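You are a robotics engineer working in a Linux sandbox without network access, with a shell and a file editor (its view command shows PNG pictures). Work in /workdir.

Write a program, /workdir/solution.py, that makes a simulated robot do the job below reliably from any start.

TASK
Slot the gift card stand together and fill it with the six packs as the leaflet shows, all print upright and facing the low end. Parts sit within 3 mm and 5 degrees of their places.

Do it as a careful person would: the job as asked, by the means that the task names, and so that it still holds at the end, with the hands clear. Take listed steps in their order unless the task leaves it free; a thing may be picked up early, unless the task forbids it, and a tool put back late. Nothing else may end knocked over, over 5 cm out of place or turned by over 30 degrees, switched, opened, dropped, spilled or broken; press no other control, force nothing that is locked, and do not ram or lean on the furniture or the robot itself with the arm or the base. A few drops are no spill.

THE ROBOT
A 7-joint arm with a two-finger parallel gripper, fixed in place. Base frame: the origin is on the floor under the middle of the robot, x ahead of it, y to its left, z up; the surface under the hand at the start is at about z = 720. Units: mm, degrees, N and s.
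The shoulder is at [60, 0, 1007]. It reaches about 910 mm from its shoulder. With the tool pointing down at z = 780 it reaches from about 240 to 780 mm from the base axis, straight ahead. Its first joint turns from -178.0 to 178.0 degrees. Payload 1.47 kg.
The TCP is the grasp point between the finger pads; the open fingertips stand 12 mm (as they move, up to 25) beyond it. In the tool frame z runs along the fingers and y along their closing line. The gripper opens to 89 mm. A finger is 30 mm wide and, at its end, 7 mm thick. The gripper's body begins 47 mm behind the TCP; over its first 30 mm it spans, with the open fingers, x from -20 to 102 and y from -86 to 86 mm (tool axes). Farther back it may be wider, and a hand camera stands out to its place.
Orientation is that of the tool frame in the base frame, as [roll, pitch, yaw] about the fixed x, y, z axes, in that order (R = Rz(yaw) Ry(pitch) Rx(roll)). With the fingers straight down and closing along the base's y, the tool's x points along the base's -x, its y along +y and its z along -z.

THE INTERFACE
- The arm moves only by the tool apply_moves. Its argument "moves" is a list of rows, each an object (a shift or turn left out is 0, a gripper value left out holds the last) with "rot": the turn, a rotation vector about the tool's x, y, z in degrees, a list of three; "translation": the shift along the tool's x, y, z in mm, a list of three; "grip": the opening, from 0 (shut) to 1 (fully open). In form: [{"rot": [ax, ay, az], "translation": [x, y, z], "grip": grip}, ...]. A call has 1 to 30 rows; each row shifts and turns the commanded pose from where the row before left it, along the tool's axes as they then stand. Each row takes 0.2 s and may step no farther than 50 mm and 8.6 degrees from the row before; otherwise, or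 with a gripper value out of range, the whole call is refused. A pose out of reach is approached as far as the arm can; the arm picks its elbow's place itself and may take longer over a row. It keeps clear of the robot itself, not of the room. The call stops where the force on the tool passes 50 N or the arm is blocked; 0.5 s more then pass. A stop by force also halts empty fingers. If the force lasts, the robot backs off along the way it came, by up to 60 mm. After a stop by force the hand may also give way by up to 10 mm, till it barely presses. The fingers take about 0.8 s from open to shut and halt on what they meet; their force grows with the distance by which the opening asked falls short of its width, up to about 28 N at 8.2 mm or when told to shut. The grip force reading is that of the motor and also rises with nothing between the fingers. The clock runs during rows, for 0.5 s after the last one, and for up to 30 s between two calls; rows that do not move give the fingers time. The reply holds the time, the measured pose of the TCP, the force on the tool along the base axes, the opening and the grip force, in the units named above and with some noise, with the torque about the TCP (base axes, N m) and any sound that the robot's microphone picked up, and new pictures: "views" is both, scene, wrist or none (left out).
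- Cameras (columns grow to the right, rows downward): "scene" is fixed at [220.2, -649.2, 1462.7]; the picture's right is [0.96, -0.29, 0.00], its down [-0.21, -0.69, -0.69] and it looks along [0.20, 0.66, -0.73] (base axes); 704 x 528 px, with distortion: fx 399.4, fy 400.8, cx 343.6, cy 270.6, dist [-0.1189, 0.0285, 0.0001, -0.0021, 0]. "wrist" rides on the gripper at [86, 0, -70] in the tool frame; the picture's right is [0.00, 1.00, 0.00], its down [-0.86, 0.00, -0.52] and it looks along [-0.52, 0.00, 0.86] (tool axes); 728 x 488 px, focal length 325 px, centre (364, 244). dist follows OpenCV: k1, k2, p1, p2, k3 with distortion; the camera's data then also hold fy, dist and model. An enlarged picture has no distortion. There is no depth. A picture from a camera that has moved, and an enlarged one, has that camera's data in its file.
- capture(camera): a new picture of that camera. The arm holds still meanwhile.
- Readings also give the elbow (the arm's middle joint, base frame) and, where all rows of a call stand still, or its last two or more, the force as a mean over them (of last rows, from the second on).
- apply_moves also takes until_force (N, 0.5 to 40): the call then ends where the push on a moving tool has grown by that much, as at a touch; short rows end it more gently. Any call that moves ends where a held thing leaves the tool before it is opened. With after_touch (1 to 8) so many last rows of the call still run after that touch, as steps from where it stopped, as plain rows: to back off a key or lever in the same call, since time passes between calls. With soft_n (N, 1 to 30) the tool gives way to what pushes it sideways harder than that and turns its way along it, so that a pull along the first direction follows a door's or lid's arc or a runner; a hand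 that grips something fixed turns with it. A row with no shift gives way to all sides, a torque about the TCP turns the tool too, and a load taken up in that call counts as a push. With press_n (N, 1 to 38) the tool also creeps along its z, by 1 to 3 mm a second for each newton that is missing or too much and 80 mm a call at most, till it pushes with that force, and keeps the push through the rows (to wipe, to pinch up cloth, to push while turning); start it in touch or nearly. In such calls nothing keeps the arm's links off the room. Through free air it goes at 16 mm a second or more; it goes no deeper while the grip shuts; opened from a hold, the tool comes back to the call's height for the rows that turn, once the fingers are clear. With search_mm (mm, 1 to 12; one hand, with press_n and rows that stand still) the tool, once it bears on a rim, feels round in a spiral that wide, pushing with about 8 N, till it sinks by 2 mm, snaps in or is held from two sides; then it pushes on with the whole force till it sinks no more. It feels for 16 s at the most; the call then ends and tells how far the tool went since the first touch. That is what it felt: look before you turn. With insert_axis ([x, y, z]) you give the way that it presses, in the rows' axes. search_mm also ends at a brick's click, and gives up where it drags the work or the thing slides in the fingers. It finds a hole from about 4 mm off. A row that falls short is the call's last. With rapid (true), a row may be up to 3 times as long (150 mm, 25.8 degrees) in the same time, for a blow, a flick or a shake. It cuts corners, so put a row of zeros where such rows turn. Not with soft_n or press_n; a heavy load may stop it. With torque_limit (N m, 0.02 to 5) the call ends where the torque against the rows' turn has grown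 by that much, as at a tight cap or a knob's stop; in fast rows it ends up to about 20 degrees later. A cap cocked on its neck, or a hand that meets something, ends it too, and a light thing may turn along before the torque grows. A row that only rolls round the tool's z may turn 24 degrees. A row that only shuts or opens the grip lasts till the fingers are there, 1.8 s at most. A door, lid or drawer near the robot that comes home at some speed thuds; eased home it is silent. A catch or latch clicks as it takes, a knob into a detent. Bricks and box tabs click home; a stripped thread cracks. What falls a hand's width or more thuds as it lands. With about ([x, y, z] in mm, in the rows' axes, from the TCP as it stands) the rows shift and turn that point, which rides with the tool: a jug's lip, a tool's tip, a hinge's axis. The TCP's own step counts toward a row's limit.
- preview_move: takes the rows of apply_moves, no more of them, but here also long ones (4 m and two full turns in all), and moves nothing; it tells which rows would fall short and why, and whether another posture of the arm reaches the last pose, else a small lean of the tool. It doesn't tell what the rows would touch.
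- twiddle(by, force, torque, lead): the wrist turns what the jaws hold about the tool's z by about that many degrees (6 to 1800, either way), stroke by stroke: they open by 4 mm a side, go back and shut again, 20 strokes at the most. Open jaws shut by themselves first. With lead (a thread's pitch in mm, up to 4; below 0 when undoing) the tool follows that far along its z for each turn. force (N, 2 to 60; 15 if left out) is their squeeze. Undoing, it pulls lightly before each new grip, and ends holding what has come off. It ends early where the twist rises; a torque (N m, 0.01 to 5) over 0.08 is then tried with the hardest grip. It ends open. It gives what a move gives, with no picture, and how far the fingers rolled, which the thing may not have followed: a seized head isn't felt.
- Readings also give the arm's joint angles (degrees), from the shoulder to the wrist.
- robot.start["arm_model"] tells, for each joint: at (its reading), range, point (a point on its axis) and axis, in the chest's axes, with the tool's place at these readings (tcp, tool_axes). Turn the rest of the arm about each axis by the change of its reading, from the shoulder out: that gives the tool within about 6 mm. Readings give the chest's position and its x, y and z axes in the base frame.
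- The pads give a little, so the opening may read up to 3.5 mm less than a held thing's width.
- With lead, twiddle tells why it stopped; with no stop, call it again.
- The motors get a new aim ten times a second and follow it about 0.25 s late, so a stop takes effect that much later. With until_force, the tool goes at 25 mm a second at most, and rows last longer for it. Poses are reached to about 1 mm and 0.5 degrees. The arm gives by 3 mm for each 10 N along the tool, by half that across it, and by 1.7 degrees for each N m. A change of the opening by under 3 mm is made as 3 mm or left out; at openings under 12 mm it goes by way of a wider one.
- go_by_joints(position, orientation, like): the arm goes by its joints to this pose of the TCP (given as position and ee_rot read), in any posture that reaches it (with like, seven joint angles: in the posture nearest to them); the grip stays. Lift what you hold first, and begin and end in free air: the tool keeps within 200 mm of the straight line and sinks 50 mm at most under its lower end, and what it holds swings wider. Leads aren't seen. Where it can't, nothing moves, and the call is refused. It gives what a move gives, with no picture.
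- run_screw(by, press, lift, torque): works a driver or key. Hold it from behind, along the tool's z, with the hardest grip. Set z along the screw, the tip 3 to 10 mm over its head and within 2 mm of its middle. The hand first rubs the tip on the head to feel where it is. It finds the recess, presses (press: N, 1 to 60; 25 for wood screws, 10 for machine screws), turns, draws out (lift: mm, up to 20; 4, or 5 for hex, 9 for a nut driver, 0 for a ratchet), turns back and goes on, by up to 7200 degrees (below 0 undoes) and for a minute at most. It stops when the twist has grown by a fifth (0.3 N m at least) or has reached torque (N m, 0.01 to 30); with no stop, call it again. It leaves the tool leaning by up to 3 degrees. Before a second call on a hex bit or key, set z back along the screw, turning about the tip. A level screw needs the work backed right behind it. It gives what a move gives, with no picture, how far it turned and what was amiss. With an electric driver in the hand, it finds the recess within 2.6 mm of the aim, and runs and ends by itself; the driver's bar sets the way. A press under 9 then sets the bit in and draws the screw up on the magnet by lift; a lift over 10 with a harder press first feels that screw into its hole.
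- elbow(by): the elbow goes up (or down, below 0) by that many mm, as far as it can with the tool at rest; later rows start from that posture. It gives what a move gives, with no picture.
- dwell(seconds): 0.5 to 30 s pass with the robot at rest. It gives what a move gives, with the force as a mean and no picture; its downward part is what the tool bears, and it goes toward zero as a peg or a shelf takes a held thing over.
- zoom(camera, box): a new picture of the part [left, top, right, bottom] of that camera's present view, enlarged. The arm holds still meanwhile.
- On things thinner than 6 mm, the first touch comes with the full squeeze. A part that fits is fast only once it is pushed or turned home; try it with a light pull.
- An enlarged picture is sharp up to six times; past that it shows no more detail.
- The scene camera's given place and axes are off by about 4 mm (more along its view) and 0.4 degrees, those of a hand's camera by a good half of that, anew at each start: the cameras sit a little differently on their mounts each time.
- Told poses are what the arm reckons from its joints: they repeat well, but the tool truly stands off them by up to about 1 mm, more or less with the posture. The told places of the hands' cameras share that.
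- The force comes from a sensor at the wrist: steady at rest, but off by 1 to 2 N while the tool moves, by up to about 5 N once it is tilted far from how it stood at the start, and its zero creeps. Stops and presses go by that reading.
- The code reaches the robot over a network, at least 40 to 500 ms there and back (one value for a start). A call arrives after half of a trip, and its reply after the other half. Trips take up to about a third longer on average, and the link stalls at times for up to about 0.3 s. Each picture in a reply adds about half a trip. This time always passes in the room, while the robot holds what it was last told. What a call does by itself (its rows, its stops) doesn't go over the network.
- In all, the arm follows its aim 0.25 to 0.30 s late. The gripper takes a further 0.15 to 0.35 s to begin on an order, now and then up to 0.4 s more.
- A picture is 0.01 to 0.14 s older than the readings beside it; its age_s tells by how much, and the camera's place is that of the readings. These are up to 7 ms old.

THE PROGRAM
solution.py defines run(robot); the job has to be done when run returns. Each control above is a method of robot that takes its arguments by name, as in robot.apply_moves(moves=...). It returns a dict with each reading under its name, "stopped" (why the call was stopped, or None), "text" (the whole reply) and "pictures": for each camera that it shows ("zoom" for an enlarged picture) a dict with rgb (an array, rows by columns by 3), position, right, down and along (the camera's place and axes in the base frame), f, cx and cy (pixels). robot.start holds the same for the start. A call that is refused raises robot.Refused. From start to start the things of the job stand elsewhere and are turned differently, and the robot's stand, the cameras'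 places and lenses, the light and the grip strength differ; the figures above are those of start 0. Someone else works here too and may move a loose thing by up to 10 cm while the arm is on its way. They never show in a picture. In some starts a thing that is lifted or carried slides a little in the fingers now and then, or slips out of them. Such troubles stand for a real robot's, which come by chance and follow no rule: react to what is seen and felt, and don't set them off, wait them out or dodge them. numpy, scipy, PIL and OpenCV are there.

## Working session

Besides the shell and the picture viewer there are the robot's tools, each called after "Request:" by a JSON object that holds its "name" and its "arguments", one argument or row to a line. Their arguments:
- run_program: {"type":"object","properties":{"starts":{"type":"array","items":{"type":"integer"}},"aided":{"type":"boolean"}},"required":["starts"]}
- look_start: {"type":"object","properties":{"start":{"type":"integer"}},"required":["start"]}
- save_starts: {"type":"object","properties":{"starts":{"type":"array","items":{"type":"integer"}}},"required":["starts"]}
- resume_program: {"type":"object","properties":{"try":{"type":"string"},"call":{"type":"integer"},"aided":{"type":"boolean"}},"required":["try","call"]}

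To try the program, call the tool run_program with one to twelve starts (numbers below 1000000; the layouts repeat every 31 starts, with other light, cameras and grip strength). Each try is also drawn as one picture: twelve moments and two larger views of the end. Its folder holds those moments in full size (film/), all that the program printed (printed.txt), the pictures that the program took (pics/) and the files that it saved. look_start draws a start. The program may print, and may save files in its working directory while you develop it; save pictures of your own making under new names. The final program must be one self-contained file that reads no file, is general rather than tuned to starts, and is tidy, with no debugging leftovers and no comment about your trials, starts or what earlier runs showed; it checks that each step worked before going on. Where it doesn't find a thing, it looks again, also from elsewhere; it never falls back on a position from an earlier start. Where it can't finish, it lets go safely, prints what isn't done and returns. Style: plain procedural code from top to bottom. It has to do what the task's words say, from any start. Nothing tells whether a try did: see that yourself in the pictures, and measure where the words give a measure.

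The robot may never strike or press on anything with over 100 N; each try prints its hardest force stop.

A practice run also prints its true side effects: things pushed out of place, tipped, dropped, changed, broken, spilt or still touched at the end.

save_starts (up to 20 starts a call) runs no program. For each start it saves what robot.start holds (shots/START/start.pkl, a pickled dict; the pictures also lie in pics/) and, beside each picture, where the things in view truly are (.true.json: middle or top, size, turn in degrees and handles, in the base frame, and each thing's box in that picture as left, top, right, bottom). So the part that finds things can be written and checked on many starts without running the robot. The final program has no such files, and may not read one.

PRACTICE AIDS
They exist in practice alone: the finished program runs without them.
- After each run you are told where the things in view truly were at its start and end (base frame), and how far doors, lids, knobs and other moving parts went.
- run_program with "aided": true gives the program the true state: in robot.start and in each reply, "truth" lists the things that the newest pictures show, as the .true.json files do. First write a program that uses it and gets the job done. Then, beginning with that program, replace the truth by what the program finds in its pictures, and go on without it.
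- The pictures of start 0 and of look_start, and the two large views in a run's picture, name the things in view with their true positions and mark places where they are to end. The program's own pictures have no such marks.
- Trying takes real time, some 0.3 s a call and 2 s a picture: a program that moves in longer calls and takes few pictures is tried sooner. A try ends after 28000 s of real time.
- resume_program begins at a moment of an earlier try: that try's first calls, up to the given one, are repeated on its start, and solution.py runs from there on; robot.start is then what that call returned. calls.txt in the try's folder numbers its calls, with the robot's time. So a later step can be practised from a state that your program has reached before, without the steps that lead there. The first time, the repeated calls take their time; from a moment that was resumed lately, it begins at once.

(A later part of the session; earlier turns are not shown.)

```bash
cd /workdir; cat src/f_survey.py src/g_track.py
```

```text
# ---------------------------------------------------------------- looking round

# Two rounds of views: the spot on the board, and the side and the pitch from which to look at it.
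ROUNDS = ([(200, -40, 35, 28), (-120, 60, 40, 28), (-330, 40, 40, 28),
           (-330, 40, -40, 28), (-120, 60, -40, 28), (200, -40, -35, 28)],
          [(330, 60, 0, 10), (60, -120, -70, 20), (60, 160, -70, 20), (-150, 170, 0, 10),
           (-400, -80, 0, 10), (-380, 160, 70, 20), (-180, -120, 70, 20)])


def view_pose(target, azimuth, pitch, distance):
    """The tool pose whose camera sees the target clear of the fingers, looking that way and that far from plumb."""
    pose = rot_z(azimuth) @ rot_y(203 - pitch)
    ray = apply(rot_z(azimuth) @ rot_y(-pitch), (0, 0, -distance))
    pose[:3, 3] = target - ray - pose[:3, :3] @ CAMERA[:3, 3]
    return pose


def look_at(target, side, pitch, distance):
    """Points the camera at the target, as nearly as it can from that many degrees beside the robot's line to it."""
    azimuth = heading(target - state.shoulder) + side
    changes = sorted(product(range(-60, 61, 15), (0, -10, 10, 20), (0, 60, 140)),
                     key=lambda change: abs(change[0]) + 1.5 * abs(change[1]) + change[2] / 3)
    poses = [view_pose(target, azimuth + turn, pitch + lean, distance + back) for turn, lean, back in changes]
    joints, reached = inverse(poses)
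    others = obstacles()
    for pose, angles in zip(np.array(poses)[reached], joints[reached]):
        if abs(angles[6]) < 168 and room_along([pose], [angles], state.opening, others, state.held) > 25:
            if travel(pose):
                return True
    return False


def views_of(point, sides, pitch=28, distance=400, points=None):
    return [picture(points) for side in sides if look_at(point, side, pitch, distance)]


def find_kit():
    """Looks down from high up until the board shows, and puts board, base and panels into the world."""
    world["table"] = block("room", box(2000, 2000, (0, TABLE + 280)), np.eye(4))
    views, clarity = [], 0
    slide(raised(state.tool, max(0, 1120 - state.tool[2, 3])), 30)
    for azimuth in (-10, 40, -55, 85, 15):
        goal = view_pose(apply(shift(*state.shoulder[:2], 0) @ rot_z(azimuth), (560, 0, TABLE)), azimuth - 25, 20, 640)
        if not swing(inverse(goal)[0][0]):
            travel(goal)
        views.append(picture())
        if len(views) > 1:
            balance_white(views)
            clarity, pose = find_board(views)
            trace("board", clarity)
            if clarity > 0.35:
                break
    if clarity < 0.2:
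        return False
    centre = pose[:3, 3]
    view = min(views, key=lambda v: norm(project(v, apply(inv(eye(v)), centre)) - v.size * (0.5, 0.35)))
    base = world["base"] = stand_base()
    fits = []
    for turn in (0, 180):
        base.pose = pose @ rot_z(turn) @ shift(0, 0, 16)
        fits.append((locate(base, [view], (30, 30, 0, 0, 0, 5)), base.pose, pose @ rot_z(turn)))
    trace("base", [round(fit[0], 2) for fit in fits])
    _, base.pose, pose = max(fits, key=lambda fit: fit[0])
    world["board"] = kit_board()
    world["board"].pose = pose
    world["table"].boxes = box(2000, 2000, (TABLE - 100, TABLE))[None]
    world["unseen"] = block("room", box(700, 400, (0, 165)), pose)
    world["behind"] = block("room", box(700, (200, 700), (0, 270)), pose)
    return True


def calibrate():
    """Finds how the camera sits on its mount from pictures of the base from several sides."""
    base = world["base"]
    views, seen = [], []
    for side, pitch in ((-70, 22), (-20, 45), (110, 20), (60, 38), (20, 12)):
        if look_at(apply(base.pose, (0, 0, 20)), side, pitch, 290):
            view = picture(apply(base.pose, corners_of(base) * 1.25))
            if locate(base, [view], (24, 24, 8, 0, 0, 3)) > 0.55 or find_base([view]):
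                views.append(view)
                seen.append(inv(eye(view)) @ base.pose)
    if len(views) < 3:
        return False
    points = corners_of(base)

    def misfit(values):
        mount, pose = frames(values.reshape(2, 6))
        errors = [apply(view.told @ mount @ local, points) - apply(base.pose @ pose, points)
                  for view, local in zip(views, seen)]
        return np.r_[np.ravel(errors), values[:6] / (4, 4, 6, 0.3, 0.3, 0.3)]

    state.mount, pose = frames(least_squares(misfit, np.zeros(12), loss="cauchy", f_scale=2).x.reshape(2, 6))
    base.pose = levelled(base.pose @ pose)
    refine([base], views, (3, 3, 3, 0.05, 0.05, 1), (4, 3, 2, 2), (3, 3, 3, 0.4, 0.4, 0.4))
    trace("mount", state.mount[:3, 3].round(1), turn_of(state.mount).round(2), len(views), support(base, views))
    return support(base, views) > 0.55


def levelled(pose):
    return shift(*pose[:3, 3]) @ rot_z(heading(pose[:2, 0]))


def find_base(views):
    """Searches widely for a base that is no longer where it was."""
    base = world["base"]
    before = base.pose
    if locate(base, views[:2], (110, 110, 0, 0, 0, 35), (1, 1, 2, 0.3, 0.3, 1), 60000) > 0.55:
        return True
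    base.pose = before
    return False


def overview(spots=ROUNDS[0]):
    """Pictures of the whole board and the table round it."""
    return [view for u, v, side, pitch in spots
            for view in views_of(apply(world["board"].pose, (u, v, 20)), [side], pitch, 420)]


def survey():
    """Finds the board exactly, and the panels, the leaflet and the packs."""
    board, base = world["board"], world["base"]
    board.pose[2, 3] = base.pose[2, 3] - 16
    views = overview()
    for name in RACK:
        world[name] = (side_panel() if "side" in name else cross_panel("header", 152, 40) if name == "header"
                       else cross_panel("front", 36, 12) if name == "front" else cross_panel("divider", 64, 40))
    kit = kit_as_delivered()
    fits = []
    for kit.pose in (board.pose, base.pose @ shift(0, 0, -16)):
        fits.append((locate(kit, views, (35, 25, 0, 0, 0, 2.5), (1, 1, 0, 0, 0, 0.3), 12000), kit.pose))
    trace("kit", [round(float(fit[0]), 2) for fit in fits])
    board.pose = max(fits, key=lambda fit: fit[0])[1]
    for name in RACK:
        world[name].pose = board.pose @ rack_place(name)
    for name in RACK:
        locate(world[name], views, (4, 1, 0, 0, 0, 0), (1, 0.5, 0, 0.3, 0, 0.3))
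    del world["unseen"]
    sheet = world["leaflet"] = leaflet()
    sheet.pose = board.pose @ shift(-200, 260, -4)
    if locate(sheet, views[1:5], (160, 80, 0, 0, 0, 20), (1, 1, 1, 0.5, 0.1, 0.5), 40000) > 0.45:
        world["behind"].boxes[0, 0, 1] = 330
    else:
        del world["leaflet"]
    trace("leaflet", support(sheet, views), (inv(board.pose) @ sheet.pose)[:3, 3].round(), turn_of(inv(board.pose) @ sheet.pose).round(1))
    for name in PACKS:
        world[name] = block("pack", box(29, 9, 42.5))
    find_packs(PACKS, views)


def find_packs(names, views):
    """Finds those of the packs anew that the pictures do not show where they were."""
    for name in names:
        item = world[name]
        if item.pose is not None and locate(item, views, (3, 3, 2, 2, 2, 3)) < 0.55:
            item.pose = None
    for name in names:
        item = world[name]
        if item.pose is None:
            item.placed = item.label_seen = False
            clarity = find_by_colour(name, views)
            if clarity < 0.4:
                item.pose = None
            trace("  found", name, clarity, item.pose is not None and off(name, world["board"].pose))
    for name in names:
        if world[name].pose is not None and not world[name].label_seen:
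            read_print(name, views)


# ---------------------------------------------------------------- keeping track

def place_of(name):
    """Where the part belongs; a plain panel may stand there either way round."""
    item, place = world[name], world["base"].pose @ PLACES[name]
    plain = item.kind in ("divider", "front") and item.pose is not None
    return place @ rot_z(180) if plain and item.pose[:3, 0] @ place[:3, 0] < 0 else place


def misplacement(name):
    """The way from the part's middle to where that belongs."""
    middle = corners_of(world[name]).mean(0)
    return apply(place_of(name), middle) - apply(world[name].pose, middle)


def in_place(name, within=3):
    item = world[name]
    return item.placed and norm(misplacement(name)) < within and norm(turn_of(inv(place_of(name)) @ item.pose)) < 4.5


def check_base(views):
    """Measures the base again and carries the parts that stand in it along. False where it is not seen."""
    base = world["base"]
    before = base.pose
    for ranges in ((10, 10, 0, 0, 0, 3), (3, 3, 0, 0, 0, 1)):
        clarity = locate(base, views, ranges, (1, 1, 0.3, 0.02, 0.02, 0.3), 20000)
    trace("  base", clarity, moved(before, base.pose))
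    if clarity < 0.5:
        base.pose = before
        if not find_base(views):
            return False
        trace("  BASE MOVED", moved(before, base.pose))
    for item in world.values():
        if item.placed:
            item.pose = base.pose @ inv(before) @ item.pose
    return True


def refind_base():
    """Looks for the base from farther off."""
    centre = apply(world["base"].pose, (0, 0, 30))
    return any(check_base(views_of(centre, sides, 30, 400)) for sides in ((0, 45), (-45, 90)))


def refind(name):
    """Looks all over for a part that is not where it was taken to be, and for the packs that it may have knocked."""
    item = world[name]
    item.placed = False
    views, last = [], item.pose
    if last is not None:
        spot = np.r_[last[:2, 3], TABLE + 40]
        item.pose = None
        slide(raised(state.tool, max(0, TABLE + 220 - state.tool[2, 3])), 20, until_force=10)
        world["unseen"] = block("room", box(170, 170, (0, 130)), shift(*spot))
        views = views_of(spot, (-50, 0, 50), 28, 380)
        del world["unseen"]
    for spots in ROUNDS:
        views += overview(spots)
        check_base(views)
        if item.kind != "pack":
            find_panel(name, last, views)
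        find_packs([pack for pack in PACKS if not world[pack].placed], views)
        if item.pose is not None:
            break
    item.placed = item.pose is not None and norm(misplacement(name)) < 12
    return item.pose is not None


def find_panel(name, last, views):
    """Looks for a panel in its holder, in the stand and where it last was, and else by its colour."""
    item = world[name]
    fits = []
    poses = [pose for pose in (world["board"].pose @ rack_place(name), place_of(name), last) if pose is not None]
    for item.pose, ranges in product(poses, ((20, 18, 0, 0, 0, 4), (20, 4, 20, 10, 6, 3))):
        locate(item, views, ranges, budget=30000)
        fits.append((support(item, views), item.pose))
    if max(fit[0] for fit in fits) < 0.6:
        item.pose = None
        fits.append((find_by_colour(name, views) - 0.1, item.pose))
    clarity, item.pose = max(fits, key=lambda fit: fit[0])
    trace("  found", name, [round(float(fit[0]), 2) for fit in fits], off(name, world["board"].pose))
    if clarity < 0.4:
        item.pose = None


def measure(name, views):
    """Measures a part that was put into the stand. Returns how clearly it shows."""
    item = world[name]
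    item.pose = place_of(name)
    if item.kind == "pack":
        clarity = locate(item, views, (2, 3, 0, 6, 0, 0), (2, 2, 0.1, 0.5, 0.1, 1))
    else:
        clarity = locate(item, views, (2, 1, 0, 12, 0, 0) if item.kind == "side" else (4, 0, 6, 0, 3, 0))
    trace("  placed", name, clarity, off(name, place_of(name)))
    return clarity


def check_stand(names):
    """Looks at the stand from the front and measures the named parts; what is unclear, from a second side too."""
    base, views, clarities = world["base"], [], {}
    names = [name for name in names if world[name].placed]
    facing = wrap(heading(base.pose[:2, 1]) - heading(base.pose[:3, 3] - state.shoulder))
    for side in sorted((facing - 35, facing + 35), key=lambda side: -side * state.reading["joint angles"][6]):
        outline = apply(base.pose, list(product((-100, 100), (-70, 70), (-16, 180))))
        views += views_of(outline.mean(0), [side], 45, 290, outline)
        if views and (check_base(views) or refind_base()):
            clarities = {name: measure(name, views) for name in names}
            if all(clarities[name] > 0.5 and in_place(name) for name in names):
                return
    for name in names:
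        if clarities.get(name, 0) < 0.4:
            refind(name)


# ---------------------------------------------------------------- checking the hold

def first_break(view, starts, way, length):
    """How many pixels along the way from each start the colour first changes sharply; NaN where it does not."""
    offsets = np.arange(-1, length, 0.25)
    pixels = starts[:, None] + offsets[:, None] * way
    colour = sum(read(view.image, pixels + side * way[::-1] * (1, -1)) for side in (-1.5, 0, 1.5))
    steps = norm(colour[:, 8:] - colour[:, :-8], axis=2) / colour[:, :1].mean(2).clip(1)
    steps, offsets = steps * in_picture(view, pixels[:, 4:-4], 3), offsets[4:-4]
    near = steps * (abs(offsets - offsets[(steps > 0.1).argmax(1), None] - 1.5) < 2.5)
    weights = np.maximum(0, near - 0.7 * near.max(1, keepdims=True)) + 1e-12
    return np.where(steps.max(1) > 0.1, weights @ offsets / weights.sum(1), np.nan)


def rim_points(item, view, spots):
    """Where a held panel's rim lies on the sight lines through these spots of its own frame, going by its width."""
    to_camera = inv(eye(view)) @ item.pose
    seen = apply(to_camera, np.vstack([spots + (0, y, 0) for y in (-1, 0, 1)]))
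    assumed = 4 * view.f / seen[:, 2]
    width = sum(first_break(view, project(view, seen), np.array([way, 0]), 1.3 * assumed.max()) for way in (1, -1))
    ratio = assumed / np.maximum(1, width - 0.65)
    return apply(inv(to_camera), seen * ratio[:, None])[(ratio > 0.5) & (ratio < 1.8)]


def in_plane(item, change):
    """A panel's pose after a shift along it, one up it and a turn in its plane."""
    return nudged(item, np.array([[change[0], 0, change[1], 0, change[2], 0]]))[0]


def rim_end(item, view, start, end):
    """A function that tells by how many pixels a pose puts the rim's end beyond the one seen; 0 if none is seen."""
    first, last = project(view, apply(inv(eye(view)) @ item.pose, [start, end]))
    way = (last - first) / norm(last - first)
    length = first_break(view, first[None], way, 300)[0]
    return lambda pose: np.nan_to_num((project(view, apply(inv(eye(view)) @ pose, end)) - first) @ way - length)


def follow_droop(item, view):
    """Follows a low panel, which shows only its top edge, by that edge's width at two places and by where it ends."""
    top, side = item.boxes[:, 1, 2].max(), np.sign(item.pivot[0])
    spots = np.array([(side * x, 0, top) for x in range(34, -51, -1)])
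    seen = max(20, in_picture(view, project(view, apply(inv(eye(view)) @ item.pose, spots)), 10).sum())
    rims = [rim_points(item, picture(apply(item.pose, part)), part) for part in (spots[:20], spots[seen - 20:seen])]
    overshoot = rim_end(item, view, (-20 * side, 0, top), (-90 * side, 0, top))

    def misfit(change, by_end):
        pose = in_plane(item, (0, *change))
        rises = [np.median(apply(inv(pose) @ item.pose, rim)[:, 2]) - top - 0.7 if len(rim) > 15 else 0 for rim in rims]
        return np.r_[by_end * overshoot(pose), rises, change] / (1.5, 0.7, 1.5, 8, 8)

    change = least_squares(misfit, np.zeros(2), args=[False]).x
    trace("  droop", [len(rim) for rim in rims], misfit(np.zeros(2), True)[:3] * (1.5, 0.7, 1.5), change, misfit(change, True)[0])
    if abs(misfit(change, True)[0]) < 12:
        change = least_squares(misfit, change, args=[True]).x
    trace("  drooped", change)
    if abs(change[0]) > 2 or abs(change[1]) > 1:
        item.pose = in_plane(item, (0, *change))


def follow_header(item, views, by_foot):
    """Follows the header, which is seen edge on, by the width of its rim and by where that ends below."""
    lens = apply(inv(item.pose), eye(views[0])[:3, 3])
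    side = np.sign(lens[0])
    angles = np.arange(heading((abs(lens[0]) - 90, lens[2] - 152)) - 8, 64)
    spots = lens * (1, 0, 1) - 90 * np.c_[side * cos(angles), 0 * angles, sin(angles)]
    rim = np.vstack([rim_points(item, view, spots) for view in views])
    overshoot = rim_end(item, views[0], (90 * side, 0, 70), (90 * side, 0, 0))

    def misfit(change):
        pose = in_plane(item, change)
        local = apply(inv(pose) @ item.pose, rim)
        outside = np.maximum(side * local[:, 0] - 90, local[:, 2] - 152)
        return np.r_[outside, change / 20, np.full(30 * by_foot, overshoot(pose) / 3)]

    change = least_squares(misfit, least_squares(misfit, np.zeros(3), loss="soft_l1").x, loss="cauchy").x
    trace("  rim", len(rim), change, np.mean(abs(misfit(change)) < 1.5))
    item.pose = in_plane(item, change)


def follow_slide(item, views, sliding):
    """Follows a side panel or a pack by its edges, with wider searches unless it plainly sits as it did."""
    before, corners = item.pose, corners_of(item)
    fits = [(0.35, before)]
    for sinking, way, turn in ((0, 6, 6), (12, 17, 0), (12, 17, 9), (6, 14, 25)):
        item.pose = raised(before, -sinking)
        if not sinking:
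            locate(item, views, ~sliding * (2, 2, 2, 1, 1, 1), np.zeros(6))
        ranges = sliding * np.r_[way if item.kind == "pack" else way / 2, way, way, turn, turn, turn]
        locate(item, views, ranges + ~sliding * np.repeat((2 * bool(sinking), 0), 3), ~sliding * 0.35, 60000)
        locate(item, views, ~sliding * (1, 1, 1, 0.7, 0.7, 0.7), sliding * 0.5)
        fits.append((support(item, views, sliding * 8) + 0.03 * (not sinking), item.pose))
        trace("  hold", fits[-1][0], moved(before @ shift(*item.pivot), item.pose @ shift(*item.pivot)))
        if fits[-1][0] > 0.66 and abs(apply(inv(before) @ item.pose, corners) - corners).max() < 3:
            break
    item.pose = max(fits, key=lambda fit: fit[0])[1]


def check_hold():
    """Measures how the held thing sits in the fingers. Returns the picture, or None where the thing is gone."""
    item, size = state.held, state.whole_view.size
    if slipped():
        return None
    views = [picture()]
    if item.kind in ("side", "header"):
        views += [enlarged(size * (0.5, row), size / 4) for row in (0.25, 0.75)]
    across = abs(item.in_hand[1, :3]) > 0.7
    sideways = np.r_[across, ~across] * (2, 2, 2, 1, 1, 1)
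    if item.kind == "header":
        for by_foot in (False, True):
            follow_header(item, views[1:], by_foot)
            locate(item, views, sideways, np.zeros(6))
    elif item.kind in ("divider", "front"):
        locate(item, views, sideways, np.zeros(6))
        follow_droop(item, views[0])
    else:
        follow_slide(item, views, sideways == 0)
    item.in_hand = inv(state.tool) @ item.pose
    return views[0]
```

```bash
cd /workdir; cat src/h_plan.py src/i_move.py
```

```text
# ---------------------------------------------------------------- choosing holds

def grasp(x, z, tilt, width, camera_turn=0, axes=np.eye(4), roll=0, spare=16):
    """A hold with the fingertips at x, z of the given axes that leans towards +x by tilt.

    A hand that comes rolled sideways reaches farther, and the thing lines up with the fingers as they close.
    """
    tip = axes @ shift(x, 0, z) @ rot_y(180 + tilt) @ rot_z(camera_turn)
    rolled = tip @ shift(0, 0, -width / 2 * abs(sin(roll))) @ rot_x(roll)
    return SimpleNamespace(pose=backed(tip, tip_length(width)), taking=backed(rolled, tip_length(width)),
                           width=width, opening=min(89, width + spare))


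def end_hold(top, tilt, turn):
    """A hold on the end of a low panel that covers as much of its height as the side panel and the board allow."""
    z = max(2, top - 38) + 16 * sin(tilt)
    return grasp(78 + min(16 * sin(tilt), top - 8 - z) * cos(tilt) / sin(tilt), z, tilt, 4, 0, rot_z(turn))


def final_holds(name):
    """Holds that leave room for the hand in the stand, best first."""
    item = world[name]
    top = item.boxes[:, 1, 2].max()
    if item.kind == "pack":
        return [grasp(16 * cos(tilt) - 7, top - 24, tilt, 58, 180, rot_z(-90), spare=8 if item.placed else 16)
                for tilt in (20, 28, 12, 36, 45, 4)]
    if item.kind == "side":
        return [grasp(30, 78, tilt, 4) for tilt in (0, -10, -20)]
    if item.kind == "header":
        return [grasp(x, top - 36, tilt, 4, 180, rot_z(turn))
                for x, tilt in ((38, 15), (38, 25), (30, 11), (0, 18), (-10, 21)) for turn in (0, 180)]
    return [end_hold(top, tilt, turn) for tilt in (64, 56, 48, 40, 30) for turn in (0, 180)]


def other_holds(width, spare, depths, rolls):
    """Holds from all round a pack, across its thickness and across its width or its length."""
    axes, half = (rot_z(-90), 42.5) if width == 58 else (rot_y(90) @ rot_z(-90), 29)
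    holds = []
    for tilt, camera_turn in product(range(-165, 181, 15), (180, 0)):
        x, z = np.clip([1.5 * sin(tilt), 1.5 * cos(tilt)], -1, 1)
        holds.append(grasp(12 * x, 19 * z, tilt, 18, camera_turn, spare=spare))
        shares = (0, 0.5, -0.5, 0.75, -0.75)[:1 + 2 * len(depths)]
        for share, depth, roll in product(shares, depths, rolls) if abs(z) < 0.5 else product([0], depths, [0]):
            across = np.sign(x) * (16 * abs(cos(tilt)) + 9 - depth) * (abs(x) > 0.5)
            if depth - width * abs(sin(roll)) > 3.5:
                holds.append(grasp(across, (half - 23.5) * z + share * half, tilt, width, camera_turn, axes, roll, spare))
    return holds


def entry(name):
    """How far above its place a part is clear of what it goes into."""
    return {"side": 14, "header": 64, "divider": 64, "front": 36, "pack": 44}[world[name].kind]


def waiting_pose(name, goal):
    """Where a part waits before it goes in: above its place and towards the low end."""
    away = -16 * world["base"].pose[:3, 1] * (world[name].kind not in ("side", "header"))
    return shift(*away) @ raised(goal, entry(name) + 14)


def dipped(pose):
    """A side panel's pose turned about the lower corner of its high end, so that this corner leads."""
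    return pose @ shift(52, 0, 0) @ rot_y(6) @ shift(-52, 0, 0)


def room_to_hold(tool, hold, others):
    """The room that the hand has to come to this pose, close and lift, or to do the same backwards."""
    if tool[2, 2] > -cos(66):
        return -np.inf
    room = min(gap_between(solids(tool, hand_boxes(opening)), others) for opening in (hold.width, hold.opening))
    poses = [backed(tool, 55), backed(tool, 25), tool, raised(tool, 35)]
    return min(room, clearance(poses, hold.opening, others)) if room > 0.8 else room


def room_to_fit(name, goal, hold, others):
    tool = backed(goal @ hold.pose, 4 if world[name].kind in ("divider", "front") else 0)
    entering = dipped(goal) @ hold.pose if world[name].kind == "side" else tool
    poses = [waiting_pose(name, tool), raised(entering, entry(name)), tool, backed(tool, 45)]
    return clearance(poses, hold.width + (4 if world[name].kind == "pack" else 10), others)


def is_new(name, tool):
    """Whether this tool pose has not yet been tried in vain on the part."""
    return all(norm((tool - tried)[:3, 3]) > 3 or norm(turn_of(inv(tried) @ tool)) > 3 for tried in world[name].tried)


def plan_fit(name, pose, others, at_stand, margins=(3, 0.8)):
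    """The hold and the goal that take the part from this pose straight into its place, or None."""
    place = world["base"].pose @ PLACES[name]
    goals = [place, place @ rot_z(180)] if world[name].kind in ("divider", "front") else [place]
    for margin, hold, goal in product(margins, final_holds(name), goals):
        if (is_new(name, pose @ hold.taking) and room_to_hold(pose @ hold.taking, hold, others) > margin
                and room_to_fit(name, goal, hold, at_stand) > 0.8):
            return hold, goal
    return None


def resting_poses(name, shunned):
    """Poses in which a pack can stand or lie on the board, away from the shunned points, the handiest first."""
    others, standing = obstacles([name]), obstacles([name, "board"])
    ranked, spots = [], []
    for u, v in product(range(-340, 341, 20), range(-120, 121, 20)):
        pose = world["board"].pose @ shift(u, v, 0)
        if abs(u) > 170 and gap_between(solids(pose, box(36, 36, (2, 90))[None]), others) > 0.5:
            room = gap_between(solids(pose, box(70, 70, (2, 90))[None]), standing)
            room -= sum(max(0, 180 - norm(pose[:2, 3] - point[:2])) for point in shunned)
            ranked.append((abs(norm(pose[:2, 3] - state.shoulder[:2]) - 470) - 4 * room, pose))
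    for _, pose in sorted(ranked, key=lambda entry: entry[0]):
        if all(norm((pose - spot)[:3, 3]) > 60 for spot in spots):
            spots.append(pose)
    rests = [shift(0, 0, 42.5), shift(0, 0, 9) @ rot_z(180) @ rot_x(-90), shift(0, 0, 9) @ rot_x(90),
             shift(0, 0, 29) @ rot_y(90), shift(0, 0, 29) @ rot_y(-90)]
    yaws = sorted(range(-150, 181, 30), key=abs)
    poses = [spot @ rot_z(yaw) @ rest for rest, spot, yaw in product(rests, spots[:8], yaws)]
    return [pose for pose in poses if gap_between(solids(raised(pose, 5), world[name].boxes), others) > 4.5]


def usable_holds(name, pose, others, tight=True):
    """The holds that can take a pack at this pose, roomy and upright ones first; tight ones if there are no others."""
    families = [(58, 16, [16], [0]), (58, 9, [16, 12, 8], [0, 7, -7, 12, -12]), (85, 4, [16, 12, 8], [0, 7, -7])]
    for family in families if tight else families[:1]:
        rooms = [(room_to_hold(pose @ hold.taking, hold, others), hold) for hold in other_holds(*family)]
        rooms.sort(key=lambda entry: 4 * (pose @ entry[1].pose)[2, 2] - min(entry[0], 3))
        holds = [hold for room, hold in rooms if room > 0.8 and is_new(name, pose @ hold.taking)]
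        if holds:
            return holds[:60]
    return []


def built(without):
    """The obstacles as they will be once the stand is built, with some extra room round its panels."""
    walls = [solids(place_of(panel), world[panel].boxes + [[-5], [5]]) for panel in PANELS]
    return joined(walls + [obstacles(PANELS + tuple(without))])


def plan_aside(name, shunned=(), anywhere=False):
    """The hold and the resting pose that begin the shortest chain of moves which takes a pack into its place.

    Where there is no such chain, it gives None or, if told so, any move into the open.
    """
    others, later, at_stand = obstacles([name]), built([name]), obstacles(PANELS + (name,))
    rests, unused = resting_poses(name, shunned), other_holds(58, 16, [16], [0])
    carried = [(hold, None) for hold in usable_holds(name, world[name].pose, others)]
    any_move = None

    def suits(hold, rest):
        return room_to_hold(rest @ hold.pose, hold, others) > 1 and is_new(name, rest @ hold.pose)

    for _ in range(3):
        reached, left = [], []
        for rest in rests:
            move = next((first or (hold, rest) for hold, first in carried if suits(hold, rest)), None)
            if move and plan_fit(name, rest, later, at_stand, [3]):
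                return move
            any_move = any_move or move
            (reached if move else left).append((rest, move))
        others, rests = later, [rest for rest, _ in left]
        firsts = [next((move for rest, move in reached if suits(hold, rest)), None) for hold in unused]
        carried = [(hold, first) for hold, first in zip(unused, firsts) if first]
        unused = [hold for hold, first in zip(unused, firsts) if not first]
    return any_move if anywhere else None


def in_the_way(name):
    """The loose packs that keep the hand from the part or from its place, the likeliest first."""
    item = world[name]
    loose = [other for other in PACKS if other != name and not world[other].placed and world[other].pose is not None]
    loose.sort(key=lambda other: min(norm((world[other].pose - pose)[:3, 3]) for pose in (item.pose, place_of(name))))

    def ways_without(names):
        others = obstacles([name] + names)
        if item.kind != "pack":
            return bool(plan_fit(name, item.pose, others, others))
        fitting = [hold for hold in final_holds(name) if room_to_fit(name, place_of(name), hold, others) > 0.8]
        taking = usable_holds(name, item.pose, others, False)
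        return len(fitting) + len(taking) + bool(taking or usable_holds(name, item.pose, others))

    ways = ways_without([])
    singly = [other for other in loose[:3] if ways_without([other]) > ways]
    return singly or (loose[:3] if ways_without(loose) > ways else [])
# ---------------------------------------------------------------- taking and placing

def take_hold(item, width):
    """Closes on the thing; from then on it moves with the tool. False where the fingers found something else."""
    set_opening(max(0, width - 7))
    state.opening = width
    trace("  gripped", state.reading["grip_width"], state.reading["gripper_force"])
    if not width - 3.6 < state.reading["grip_width"] < width + 2.5:
        return False
    in_hand = inv(state.tool) @ item.pose
    closing = in_hand[1, :3] * (abs(in_hand[1, :3]) == abs(in_hand[1, :3]).max())
    square = np.cross(in_hand[:3, :3] @ closing / norm(closing), (0, 1, 0))
    pads = np.array([0, 0, tip_length(width) - 12])
    item.in_hand = shift(*pads) @ frame(turn=np.degrees(square)) @ shift(*-pads) @ in_hand
    item.in_hand[1, 3] -= apply(item.in_hand, corners_of(item).mean(0))[1]
    item.pivot = apply(inv(item.in_hand), pads)
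    item.pose = state.tool @ item.in_hand
    item.placed = False
    state.held = item
    return True


def let_go():
    """Opens a little and draws the fingers out."""
    if state.held:
        state.held.pivot = np.zeros(3)
    state.held = None
    set_opening(min(89, state.opening + 10))
    trace("  released", forces())
    slide(backed(state.tool, 45), 5)


def take(name, hold):
    """Comes to the part and grips it. False where it was not there or is turned otherwise than planned."""
    item = world[name]
    leaning = item.placed and item.kind == "side"
    set_opening(min(89, hold.opening + (12 + 4 * norm(misplacement(name)) if leaning else 0)))
    if not travel(backed(item.pose @ hold.taking, 55)):
        item.tried.append(item.pose @ hold.taking)
        return False
    before = item.pose
    views = [picture()]
    ranges = (5, 5, 3, 3, 3, 4) if item.kind == "pack" else (1.5, 2.5, 0, 2, 0, 1)
    clarity = locate(item, views, ranges, (0.7, 0.7, 0.3, 0.3, 0.1, 0.3))
    trace("  standoff", clarity, moved(before, item.pose))
    if clarity < 0.5:
        item.pose = before
        slide(backed(state.tool, 40))
        refind(name)
        return False
    if item.kind == "pack":
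        read_print(name, views)
    if norm(turn_of(inv(before) @ item.pose)) > 45:
        return False
    goal = (place_of(name) if leaning else item.pose) @ hold.taking
    slide(backed(goal, 40))
    if not slide(goal, 3, until_force=5) or not take_hold(item, hold.width):
        trace("  PICK FAILED", err(goal), forces())
        item.tried.append(item.pose @ hold.taking)
        let_go()
        refind(name)
        return False
    item.taken_from = item.pose
    return True


def set_down(goal):
    """Stands the held thing at the goal and lets go. Where it lands on a holder's rim, it tries a little to the side."""
    item = state.held
    if slipped():
        return False
    item.tried.append(goal @ inv(item.in_hand))
    if not travel(raised(goal, 30) @ inv(item.in_hand)) or not check_hold():
        return False
    height = 22
    for side in (0, 0.6, -0.6, 1.2, -1.2, 2, -2):
        down = goal @ shift(0, side, 0) @ inv(item.in_hand)
        slide(raised(down, height), 5, until_force=4)
        slide(raised(down, -1), 1.7, until_force=4)
        trace("  set down", err(goal @ inv(item.in_hand)), forces())
        if slipped():
            return False
        height = item.pose[2, 3] - goal[2, 3] + 6
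        if height < 13:
            let_go()
            item.pose = goal
            return True
        slide(raised(state.tool, 6))
    return False


def come_over_stand(name, local):
    """Brings the held part to its waiting pose, after a look from above the stand's top."""
    item, base = state.held, world["base"]
    for _ in range(3):
        waiting = waiting_pose(name, base.pose @ local)
        top = max(apply(part.pose, corners_of(part))[:, 2].max() for part in world.values() if part.placed or part is base)
        rise = top + 12 - apply(waiting, corners_of(item))[:, 2].min()
        if not any(travel(raised(waiting, max(0, height)) @ inv(item.in_hand)) for height in (rise, rise / 2, 0)):
            return False
        view, before = check_hold(), base.pose
        if not view or not (check_base([view]) or refind_base()):
            return False
        if norm(base.pose[:3, 3] - before[:3, 3]) < 8:
            return travel(waiting_pose(name, base.pose @ local) @ inv(item.in_hand))
    return False


def notch_offset(local, sides=PANELS[:2]):
    """How far the side panels' notches for a cross panel stand off their places, in the base's frame."""
    notch = (local[1, 3], 0, local[2, 3] + 48)
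    return np.mean([apply(inv(world["base"].pose) @ world[side].pose, notch) - apply(PLACES[side], notch)
                    for side in sides], 0)[:2]


def slots_meet(poses):
    """Lowers the header step by step. False at the first load, before that can push a side panel over."""
    loads = []
    for pose in poses:
        slide(pose)
        loads.append(np.array([state.reading["contact_force"][2], state.tool[:3, 1] @ state.reading["ft_torque"] / 0.07]))
        if norm(loads[-1] - loads[0]) > 1.6:
            trace("  RIM", len(loads), loads[-1] - loads[0])
            return False
    return True


def straighten(side, local):
    """Sets a leaning side panel upright with a slot of the header for a fork; the header's other end stays outside."""
    lean = notch_offset(local, [side])

    def tool_at(height, x, y):
        return world["base"].pose @ shift(2 * PLACES[side][0, 3] + x, y, height) @ local @ inv(state.held.in_hand)

    trace("  FORK", side, lean)
    if not travel(tool_at(72, *lean)):
        return False
    steps = [tool_at(height, *lean) for height in np.arange(45, 32, -1.5)]
    if slide(steps[0], 2.3, until_force=6) and slots_meet(steps):
        slide(tool_at(33, 0, lean[1]), 0.7, until_force=4)
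        trace("  forked", err(tool_at(33, 0, lean[1])), forces())
    return slide(raised(state.aim, 40), 3)


def ready_to_sink(name, local):
    """Checks the hold and the base, and for the header that the side panels, which nothing braces yet, stand upright."""
    for _ in range(5):
        view = check_hold()
        if not view or not check_base([view]):
            return False
        if name != "header":
            return True
        if not all(measure(side, [view]) > 0.3 for side in PANELS[:2]):
            return False
        lean, side = max((abs(notch_offset(local, [side])[0]), side) for side in PANELS[:2])
        if lean < 2.5:
            return True
        reached = straighten(side, local)
        if not come_over_stand(name, local):
            return False
        if not reached:
            return lean < 5.3
    return False


def seat_side(goal):
    """Lowers a side panel corner first, feels for its groove and then for the groove's end, and levels it there."""
    item, axes = state.held, world["base"].pose[:3, :3]

    def tool_at(x, y, height, pose=dipped(goal)):
        return shift(*axes @ (x, y, height)) @ pose @ inv(item.in_hand)

    for x in (0, 0.6, -0.6, 0.3, -0.3, 1.2, -1.2, 0.9, -0.9, 1.8, -1.8):
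        slide(tool_at(x, -3, 12), 3, until_force=6)
        entered = slide(tool_at(x, -3, 2), 1.2, until_force=3)
        trace("  corner", x, err(tool_at(0, 0, 0)), forces())
        if slipped():
            return
        if entered:
            slide(tool_at(x, 1.8, 2), 0.5, until_force=2)
            trace("  end", err(tool_at(0, 0, 0)), forces())
            y = axes[:, 1] @ (apply(item.pose, (52, 0, 0)) - apply(goal, (52, 0, 0))) - 1
            follow(between(state.aim, tool_at(x, y, 0.3, goal), turn=0.7), until_force=6)
            trace("  down", err(tool_at(0, 0, 0, goal)), forces())
            return


def sink(name, goal):
    """Lowers a cross panel or a pack from above its place, and feels for the way in where it lands on a rim."""
    item, axes = state.held, world["base"].pose[:3, :3]
    ahead = -1.2 if item.kind == "divider" else 0

    def tool_at(height, x=0, y=0):
        return shift(*axes @ (x, y, height)) @ goal @ inv(item.in_hand)

    def height():
        return item.pose[2, 3] - goal[2, 3]

    slide(tool_at(entry(name) + 12, 0, ahead), 5, until_force=6)
    slide(tool_at(entry(name) + 2, 0, ahead), 5, until_force=6)
    trace("  hover", err(tool_at(entry(name) + 2, 0, ahead)), forces())
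    for x in {"pack": [0], "header": [0, 2.5, -2.5]}.get(item.kind, [0, 3, -3, 6, -6]):
        if x:
            slide(raised(state.aim, 5), 2.5)
            slide(tool_at(height(), x, ahead), 2.5, until_force=6)
        if item.kind == "header" and not (slide(tool_at(45, x), 2.3, until_force=6)
                                          and slots_meet([tool_at(h, x) for h in np.arange(45, 34, -1.5)])):
            continue
        if not ahead or slide(tool_at(22, x, ahead), 2.2, until_force=6):
            low = tool_at(min(17, height()), x)
            follow(between(state.aim, low, 2.3) + between(low, tool_at(0.3, x), 2.3), until_force=6)
        trace("  down", x, err(tool_at(0)), forces())
        if slipped() or height() < entry(name) / 2 - 9:
            return


def insert(name, goal):
    """Lowers the held part into its place and lets go."""
    item, base = state.held, world["base"]
    local = inv(base.pose) @ goal
    if not come_over_stand(name, local):
        return False
    for offset in ((0, 0), (0, 0), (1.5, -1.2), (-1.5, 1.2)):
        if not ready_to_sink(name, local):
            return False
        if item.kind == "side":
            seat_side(base.pose @ local)
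        else:
            aim = np.add(offset, (0, 1) if item.kind == "pack" else notch_offset(local))
            sink(name, base.pose @ shift(*aim, 0) @ local)
        if not check_hold():
            return False
        above = (apply(item.pose, corners_of(item)) - apply(base.pose @ local, corners_of(item)))[:, 2].max()
        trace("  above", above)
        if above < {"side": 5.5, "front": 9, "pack": 12}.get(item.kind, 22):
            let_go()
            item.placed = True
            return True
        slide(raised(state.aim, entry(name) + 14 - item.pose[2, 3] + (base.pose @ local)[2, 3]), 3)
    return False


def regrip(name, hold):
    """Stands a panel on the board beside its holder and grips it anew. The fingers stay round it, so it cannot fall."""
    item = state.held
    goal = world["board"].pose @ shift(-23 if item.kind in ("side", "header") else 23, 0, 0) @ rack_place(name)
    if travel(raised(goal, 30) @ inv(item.in_hand)) and check_hold():
        slide(raised(goal, -5) @ inv(item.in_hand), 1.7, until_force=4)
        trace("  REGRIP", err(goal @ inv(item.in_hand)), forces())
        set_opening(12)
        slide(goal @ hold.taking, 2, until_force=4)
        item.in_hand = inv(state.tool) @ goal
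        take_hold(item, hold.width)
        slide(raised(state.tool, 35), 5)


def carry(name, hold, put):
    """Takes the part to where put leaves it. Failing that, it puts it back, or looks for it where it has slipped out."""
    item = world[name]
    height = entry(name) + 12 if item.placed else 35
    if not take(name, hold):
        return False
    slide(raised(state.tool, height), 5)
    for attempt in range(3):
        if put():
            return True
        if attempt == 0 and item.kind != "pack":
            regrip(name, hold)
        elif set_down(item.taken_from):
            break
    else:
        trace("  LOST", name, forces())
        if not slipped():
            slide(raised(state.tool, TABLE - state.tool[2, 3]), 5, until_force=3)
        let_go()
    refind(name)
    return False


def nudge(name, hold):
    """Shifts a part that sits off centre in the stand; the header takes leaning side panels along."""
    item, way = world[name], misplacement(name)
    item.nudges += 1
    trace("NUDGE", name, way)
    if take(name, hold):
        slide(shift(*way[:2], 0.5) @ state.tool, 0.7, until_force=6)
        let_go()
        item.placed = True
```

```bash
cd /workdir; cat src/j_run.py src/z_trace.py dev/build.py dev/fin.py
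```

```text
# ---------------------------------------------------------------- the job

def move_aside(name, plan):
    """Tries to move a pack as planned. False where there is no plan."""
    trace("ASIDE", name, plan and held_as(world[name].pose, plan[0]), plan and moved(world["board"].pose, plan[1]))
    if plan:
        carry(name, plan[0], lambda: set_down(plan[1]))
    return bool(plan)


def make_way(name):
    """Moves the pack itself to where it can be taken better, or else one that is in the part's way."""
    item = world[name]
    if item.kind == "pack" and move_aside(name, plan_aside(name)):
        return True
    for other in in_the_way(name):
        if move_aside(other, plan_aside(other, [item.pose[:3, 3], world[other].pose[:3, 3]], True)):
            return True
    return item.kind == "pack" and not item.placed and len(item.tried) < 8 and move_aside(name, plan_aside(name, (), True))


def work_on(name):
    """Takes one step towards getting the part into its place. False where there is none to take."""
    item = world[name]
    if item.pose is None:
        return refind(name) or refind(name)
    others = obstacles([name])
    plan = plan_fit(name, item.pose, others, others)
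    trace("PART", name, plan and held_as(item.pose, plan[0]))
    if not plan:
        return make_way(name)
    if item.kind in ("header", "pack") and in_place(name, 7):
        nudge(name, plan[0])
    elif not carry(name, plan[0], lambda: insert(name, plan[1])):
        return True
    check_stand([name] if item.kind == "pack" else {name, *PANELS[:3]})
    return True


def next_part(stuck):
    """The first part that is not yet in the stand, or not well enough. One that was stuck gets a last turn at the end."""
    for name in sorted(PANELS + PACKS, key=stuck.count):
        item = world[name]
        if item.kind in ("header", "pack"):
            within = 2 if item.nudges < 3 else 7
        else:
            within = 7 if world["header"].placed else 3
        if stuck.count(name) < 2 and not in_place(name, within):
            return name
    return None


def run(robot):
    state.robot, state.arm, state.held, state.opening = robot, robot.start["arm_model"], None, 89
    state.chest = shift(*robot.start["chest position"])
    state.shoulder = apply(state.chest, state.arm["point"][0])
    state.mount, state.grey = np.eye(4), np.zeros(3, np.float32)
    world.clear()
    note(robot.start)
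    state.whole_view = make_view(robot.start["pictures"]["wrist"], state.tool, 89)
    if not (find_kit() and calibrate()):
        print("Not done: the stand's base was not found.")
        return
    survey()
    for name in PACKS * 2:
        if world[name].pose is not None and not usable_holds(name, world[name].pose, built(PACKS), False):
            make_way(name)
    stuck = []
    for _ in range(70):
        if not next_part(stuck):
            check_stand(PANELS + PACKS)
        name = next_part(stuck)
        if name and not work_on(name):
            stuck.append(name)
        if not name or name in stuck and name in PANELS and not world[name].placed:
            break
    slide(raised(state.tool, max(0, TABLE + 300 - state.tool[2, 3])), 20, until_force=10)
    missing = [name for name in PANELS + PACKS if not in_place(name)]
    print("Not in place: " + ", ".join(missing) if missing else "The stand is built and filled.")


import pickle, copy, time as _time
_log = []; _ABORT = 1100
def trace(*a):
    def f(x):
        if isinstance(x, (float, np.floating)): return f"{x:.2f}"
        if isinstance(x, np.ndarray): return "[" + " ".join(f"{v:g}" for v in x.ravel().round(2)) + "]"
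        return str(x)
    _log.append(f"{state.reading['t']:6.1f} #{_count[0]} " + " ".join(f(x) for x in a))
def off(name, ref):
    T = inv(ref) @ world[name].pose
    return f"{T[:3,3].round(1).tolist()} {turn_of(T).round(1).tolist()}"
def moved(a, b):
    T = inv(a) @ b
    return f"{T[:3,3].round(1).tolist()} {turn_of(T).round(1).tolist()}"
def held_as(pose, hold):
    t = pose @ hold.pose
    return f"w{hold.width} z{hold.pose[:3,2].round(2).tolist()} cam{hold.pose[:3,0].round(1).tolist()} plumb{np.degrees(np.arccos(-t[2,2])):.0f}"
def err(goal):
    B = world['base'].pose[:3, :3]
    return f"e{(B.T @ (state.tool[:3,3] - goal[:3,3])).round(1).tolist()} r{(B.T @ turn_of(state.tool @ inv(goal))).round(1).tolist()}"
def forces():
    r = state.reading; B = world['base'].pose[:3, :3]
    return f"F{(B.T @ r.get('mean force', r['contact_force'])).round(1).tolist()} T{(B.T @ r['ft_torque']).round(2).tolist()} w{r['grip_width']} {'STOP' if r['stopped'] else ''}"
_count = [0]; _shots = {}; _spent = {}; _calls = []
class _Wrap:
    def __init__(s, r): s._r = r; s.start = r.start; s.Refused = r.Refused
    def __getattr__(s, n):
        def call(**k):
            t0 = _time.time(); out = getattr(s._r, n)(**k); _count[0] += 1; _spent[n] = _spent.get(n, 0) + _time.time() - t0
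            if n != 'zoom':
                _calls.append(dict(n=_count[0], name=n, args=k, joints=out.get('joint angles'), at=out.get('position'), rot=out.get('ee_rot'), t=out.get('t'), text=out['text'][:600], held=state.held is not None))
                if _ABORT and out.get('joint angles') and (out['joint angles'][5] < -50 or _count[0] > _ABORT): raise SystemError('abort')
            if n == 'zoom':
                _shots[_count[0]] = dict(tool=state.tool.copy(), mount=state.mount.copy(), grey=state.grey, width=state.reading['grip_width'], truth=out.get('truth'),
                    world={a: dict(vars(b)) for a, b in copy.deepcopy(world).items()}, held=[a for a, b in world.items() if b is state.held])
            elif out.get('stopped') or 'reach' in out['text'] or 'sound' in out['text'] or 'heard' in out['text']:
                _log.append(f"       #{_count[0]} {n}: " + ' | '.join(l for l in out['text'].split('\n') if not l.startswith(('t:','position','ee_rot','contact','mean f','ft_','grip','joint','elbow:','chest')))[:150])
            return out
        return call
_run = run
def run(robot):
    t = _time.time()
    try:
        _run(_Wrap(robot))
    except Exception:
        import traceback; _log.append(traceback.format_exc()); print('CRASH')
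    open('log.txt', 'w').write('\n'.join(_log) + '\n'); pickle.dump(_shots, open('shots.pkl', 'wb')); pickle.dump((robot.start['arm_model'], _calls), open('calls.pkl', 'wb'))
    print('real', round(_time.time() - t), {a: round(b) for a, b in _spent.items()})
import sys
# build.py out part1 part2 ...
out=sys.argv[1]
open(out,'w').write(''.join(open(f).read() for f in sys.argv[2:]).rstrip()+'\n')
"""last true offsets (stand frame) of each part; flags those beyond 2 mm"""
from off import *
import tl
for run in sys.argv[1:]:
    shots=pickle.load(open(f'../runs/{run}/shots.pkl','rb')); last={}; est={}
    for n in sorted(shots):
        last.update(tl.offsets(shots[n]['truth'] or []))
    print(run,' '.join(f"{''.join(w[0] for w in k.split()) if k in PANELS else k[:2].upper()}({d[0]:.1f},{d[1]:.1f},{d[2]:.0f}){'!' if norm(d)>2 else ''}".replace('-0.0','0').replace('-0)','0)') for k,(d,t) in last.items()))
print([t for t in shots[max(shots)]['truth']][0])
```

```bash
cd /workdir; cat dev/off.py; cat dev/p1.py; ls runs | tail -30; grep -l "PART front w4 z\[-0.74" runs/*/log.txt; grep -h "PART front w4" runs/029*/log.txt runs/035*/log.txt
```

```text
import sys,glob,json,pickle,time,numpy as np,cv2,os
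sys.path.insert(0,'/workdir/dev')
import util
ns={}
for f in sorted(glob.glob('/workdir/src/[a-w]_*.py')): exec(compile(open(f).read(),f,'exec'),ns)
ns['trace']=lambda *a:print(*a); ns['off']=lambda n,r:desc(inv(r)@world[n].pose)
exec('import pickle'+open('/workdir/src/z_trace.py').read().split('_count = [0]')[0].split('import pickle')[1].replace('def trace','def _trace'),ns)
globals().update({k:v for k,v in ns.items() if not k.startswith('__')})
def init(n=0):
    st=pickle.load(open(f'/workdir/shots/{n}/start.pkl','rb'))
    state.arm=st['arm_model']; state.held=None; state.opening=89; state.mount=np.eye(4); state.grey=np.zeros(3)
    state.chest=shift(*st['chest position']); state.shoulder=apply(state.chest,state.arm['point'][0]); world.clear(); return st
def loadview(f,opening=89):
    c=util.load(f); told=np.eye(4); told[:3]=np.c_[c['right'],c['down'],c['along'],c['position']]
    v=make_view(c,told@inv(CAMERA),opening); v.rgb=c['rgb']; v.name=os.path.basename(f); return v
def draw(v,items=None,k=1.0):
    im=cv2.resize(np.ascontiguousarray(v.rgb[:,:,::-1]),None,fx=k,fy=k,interpolation=cv2.INTER_CUBIC)
    for it in items or [t for t in world.values() if t.pose is not None and len(t.edges)]:
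        P,N=edge_samples(v,it)
        if len(P):
            for x,y in project(v,apply(inv(eye(v))@it.pose,P))*k: cv2.circle(im,(int(x),int(y)),1 if k>=1.5 else 0,(0,255,255) if it.kind!='pack' else (255,255,255),-1)
    return im
def show(ims,cols=2,out='/workdir/dev/a.png',rot=True):
    h=max(i.shape[0] for i in ims);w=max(i.shape[1] for i in ims)
    M=np.zeros(((len(ims)+cols-1)//cols*h,cols*w,3),np.uint8)
    for k,i in enumerate(ims): M[k//cols*h:k//cols*h+i.shape[0],k%cols*w:k%cols*w+i.shape[1]]=i[::-1,::-1] if rot else i
    cv2.imwrite(out,M)
def desc(T): return np.r_[T[:3,3],turn_of(T)].round(2).tolist()
def ortho(v,pose,xr,yr,s):
    X,Y=np.meshgrid(np.arange(xr[0],xr[1],1/s),np.arange(yr[1],yr[0],-1/s))
    return read(np.ascontiguousarray(v.rgb[:,:,::-1]),project(v,apply(inv(eye(v))@pose,np.dstack([X,Y,0*X]))))
_cache={}
def restore(run,num):
    """state as it was when call num (a zoom) was taken"""
    d=min(glob.glob(f'/workdir/runs/{run}*'),key=len)
    if d not in _cache: _cache[d]=(pickle.load(open(d+'/shots.pkl','rb')),sorted(glob.glob(d+'/pics/*zoom.png'),key=lambda f:int(os.path.basename(f).split('_')[0])))
    shots,fs=_cache[d]; keys=sorted(shots); sh=shots[num]; f=fs[keys.index(num)]
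    if not hasattr(state,'arm'): init(int(d.split('start')[1])%31)
    import copy
    world.clear(); world.update({k:SimpleNamespace(**copy.deepcopy(v)) for k,v in sh['world'].items()})
    state.mount=sh['mount'].copy(); state.tool=sh['tool']; state.grey=sh['grey']; state.held=world[sh['held'][0]] if sh['held'] else None
    state.reading={'grip_width':sh['width'],'t':0}; state.opening=sh['width']
    c=util.load(f); v=make_view(c,sh['tool'],max(0,sh['width'])); v.rgb=c['rgb']; v.truth=sh['truth']; v.name=os.path.basename(f); return v
def nums(run): 
    d=min(glob.glob(f'/workdir/runs/{run}*'),key=len); return sorted(pickle.load(open(d+'/shots.pkl','rb')))
"""which hold is planned for the low panels at each recorded start"""
from off import *
import re
for d in sorted(glob.glob('../runs/02[5-8]_*')):
    run=os.path.basename(d); out=[]; ks=nums(run)
    for l in open(d+'/log.txt'):
        m=re.search(r'#(\d+) PART (back divider|front divider|front) w4 z\[(.*?),.*plumb(\d+)',l)
        if m and not any(m[2]+':' in o and o.startswith(m[2]+':') for o in out):
            n=int(m[1]); restore(run,[k for k in ks if k>n][0]); state.held=None; name=m[2]
            world[name].pose=world['board'].pose@rack_place(name); world[name].tried=[]
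            others=obstacles([name]); p=plan_fit(name,world[name].pose,others,others)
            if p:
                t=world[name].pose@p[0].pose
                out.append(f"{name}: {m[4]}{'+' if float(m[3])<0 else '-'}->{np.degrees(np.arccos(-t[2,2])):.0f}{'+' if p[0].pose[0,2]<0 else '-'} ({room_to_hold(t,p[0],others):.1f},{room_to_fit(name,p[1],p[0],others):.1f})")
            else: out.append(name+': NONE')
    print(run,' | '.join(out))
028_start23
028_start52
028_start69
028_start72
028_start82
029_start100
029_start101
029_start102
029_start103
029_start104
029_start105
029_start106
029_start107
029_start82
029_start94
029_start95
029_start97
030_start97
031_start104
032_start100
033_start97
034_start104
035_start108
035_start109
035_start110
035_start111
035_start93
035_start96
035_start98
035_start99
runs/020_start6/log.txt
runs/020_start9/log.txt
runs/022_start6/log.txt
runs/029_start102/log.txt
runs/029_start97/log.txt
runs/035_start99/log.txt
 342.9 #209 PART front w4 z[-0.9, 0.0, -0.44] cam[-0.4, 0.0, 0.9] plumb64
 337.3 #213 PART front w4 z[-0.9, 0.0, -0.44] cam[-0.4, 0.0, 0.9] plumb64
 775.9 #420 PART front w4 z[-0.74, 0.0, -0.67] cam[-0.7, 0.0, 0.7] plumb48
 403.0 #231 PART front w4 z[-0.5, 0.0, -0.87] cam[-0.9, 0.0, 0.5] plumb30
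 434.0 #265 PART front w4 z[-0.9, 0.0, -0.44] cam[-0.4, 0.0, 0.9] plumb64
 336.1 #211 PART front w4 z[-0.9, 0.0, -0.44] cam[-0.4, 0.0, 0.9] plumb64
 317.8 #211 PART front w4 z[-0.9, 0.0, -0.44] cam[-0.4, 0.0, 0.9] plumb64
 388.1 #240 PART front w4 z[-0.9, 0.0, -0.44] cam[-0.4, 0.0, 0.9] plumb64
 509.9 #261 PART front w4 z[-0.9, 0.0, -0.44] cam[-0.4, 0.0, 0.9] plumb64
 466.2 #258 PART front w4 z[-0.9, 0.0, -0.44] cam[-0.4, 0.0, 0.9] plumb64
 440.6 #251 PART front w4 z[-0.9, 0.0, -0.44] cam[-0.4, 0.0, 0.9] plumb64
 510.4 #288 PART front w4 z[-0.74, 0.0, -0.67] cam[-0.7, 0.0, 0.7] plumb48
 582.1 #329 PART front w4 z[-0.74, 0.0, -0.67] cam[-0.7, 0.0, 0.7] plumb48
 420.9 #212 PART front w4 z[-0.9, 0.0, -0.44] cam[-0.4, 0.0, 0.9] plumb64
 380.5 #211 PART front w4 z[-0.9, 0.0, -0.44] cam[-0.4, 0.0, 0.9] plumb64
 348.5 #212 PART front w4 z[-0.9, 0.0, -0.44] cam[-0.4, 0.0, 0.9] plumb64
 479.8 #262 PART front w4 z[-0.9, 0.0, -0.44] cam[-0.4, 0.0, 0.9] plumb64
 337.6 #210 PART front w4 z[-0.9, 0.0, -0.44] cam[-0.4, 0.0, 0.9] plumb64
 398.2 #225 PART front w4 z[-0.9, 0.0, -0.44] cam[-0.4, 0.0, 0.9] plumb64
 419.6 #259 PART front w4 z[-0.9, 0.0, -0.44] cam[-0.4, 0.0, 0.9] plumb64
 451.0 #250 PART front w4 z[-0.74, 0.0, -0.67] cam[-0.7, 0.0, 0.7] plumb48
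 522.8 #291 PART front w4 z[-0.74, 0.0, -0.67] cam[-0.7, 0.0, 0.7] plumb48
```

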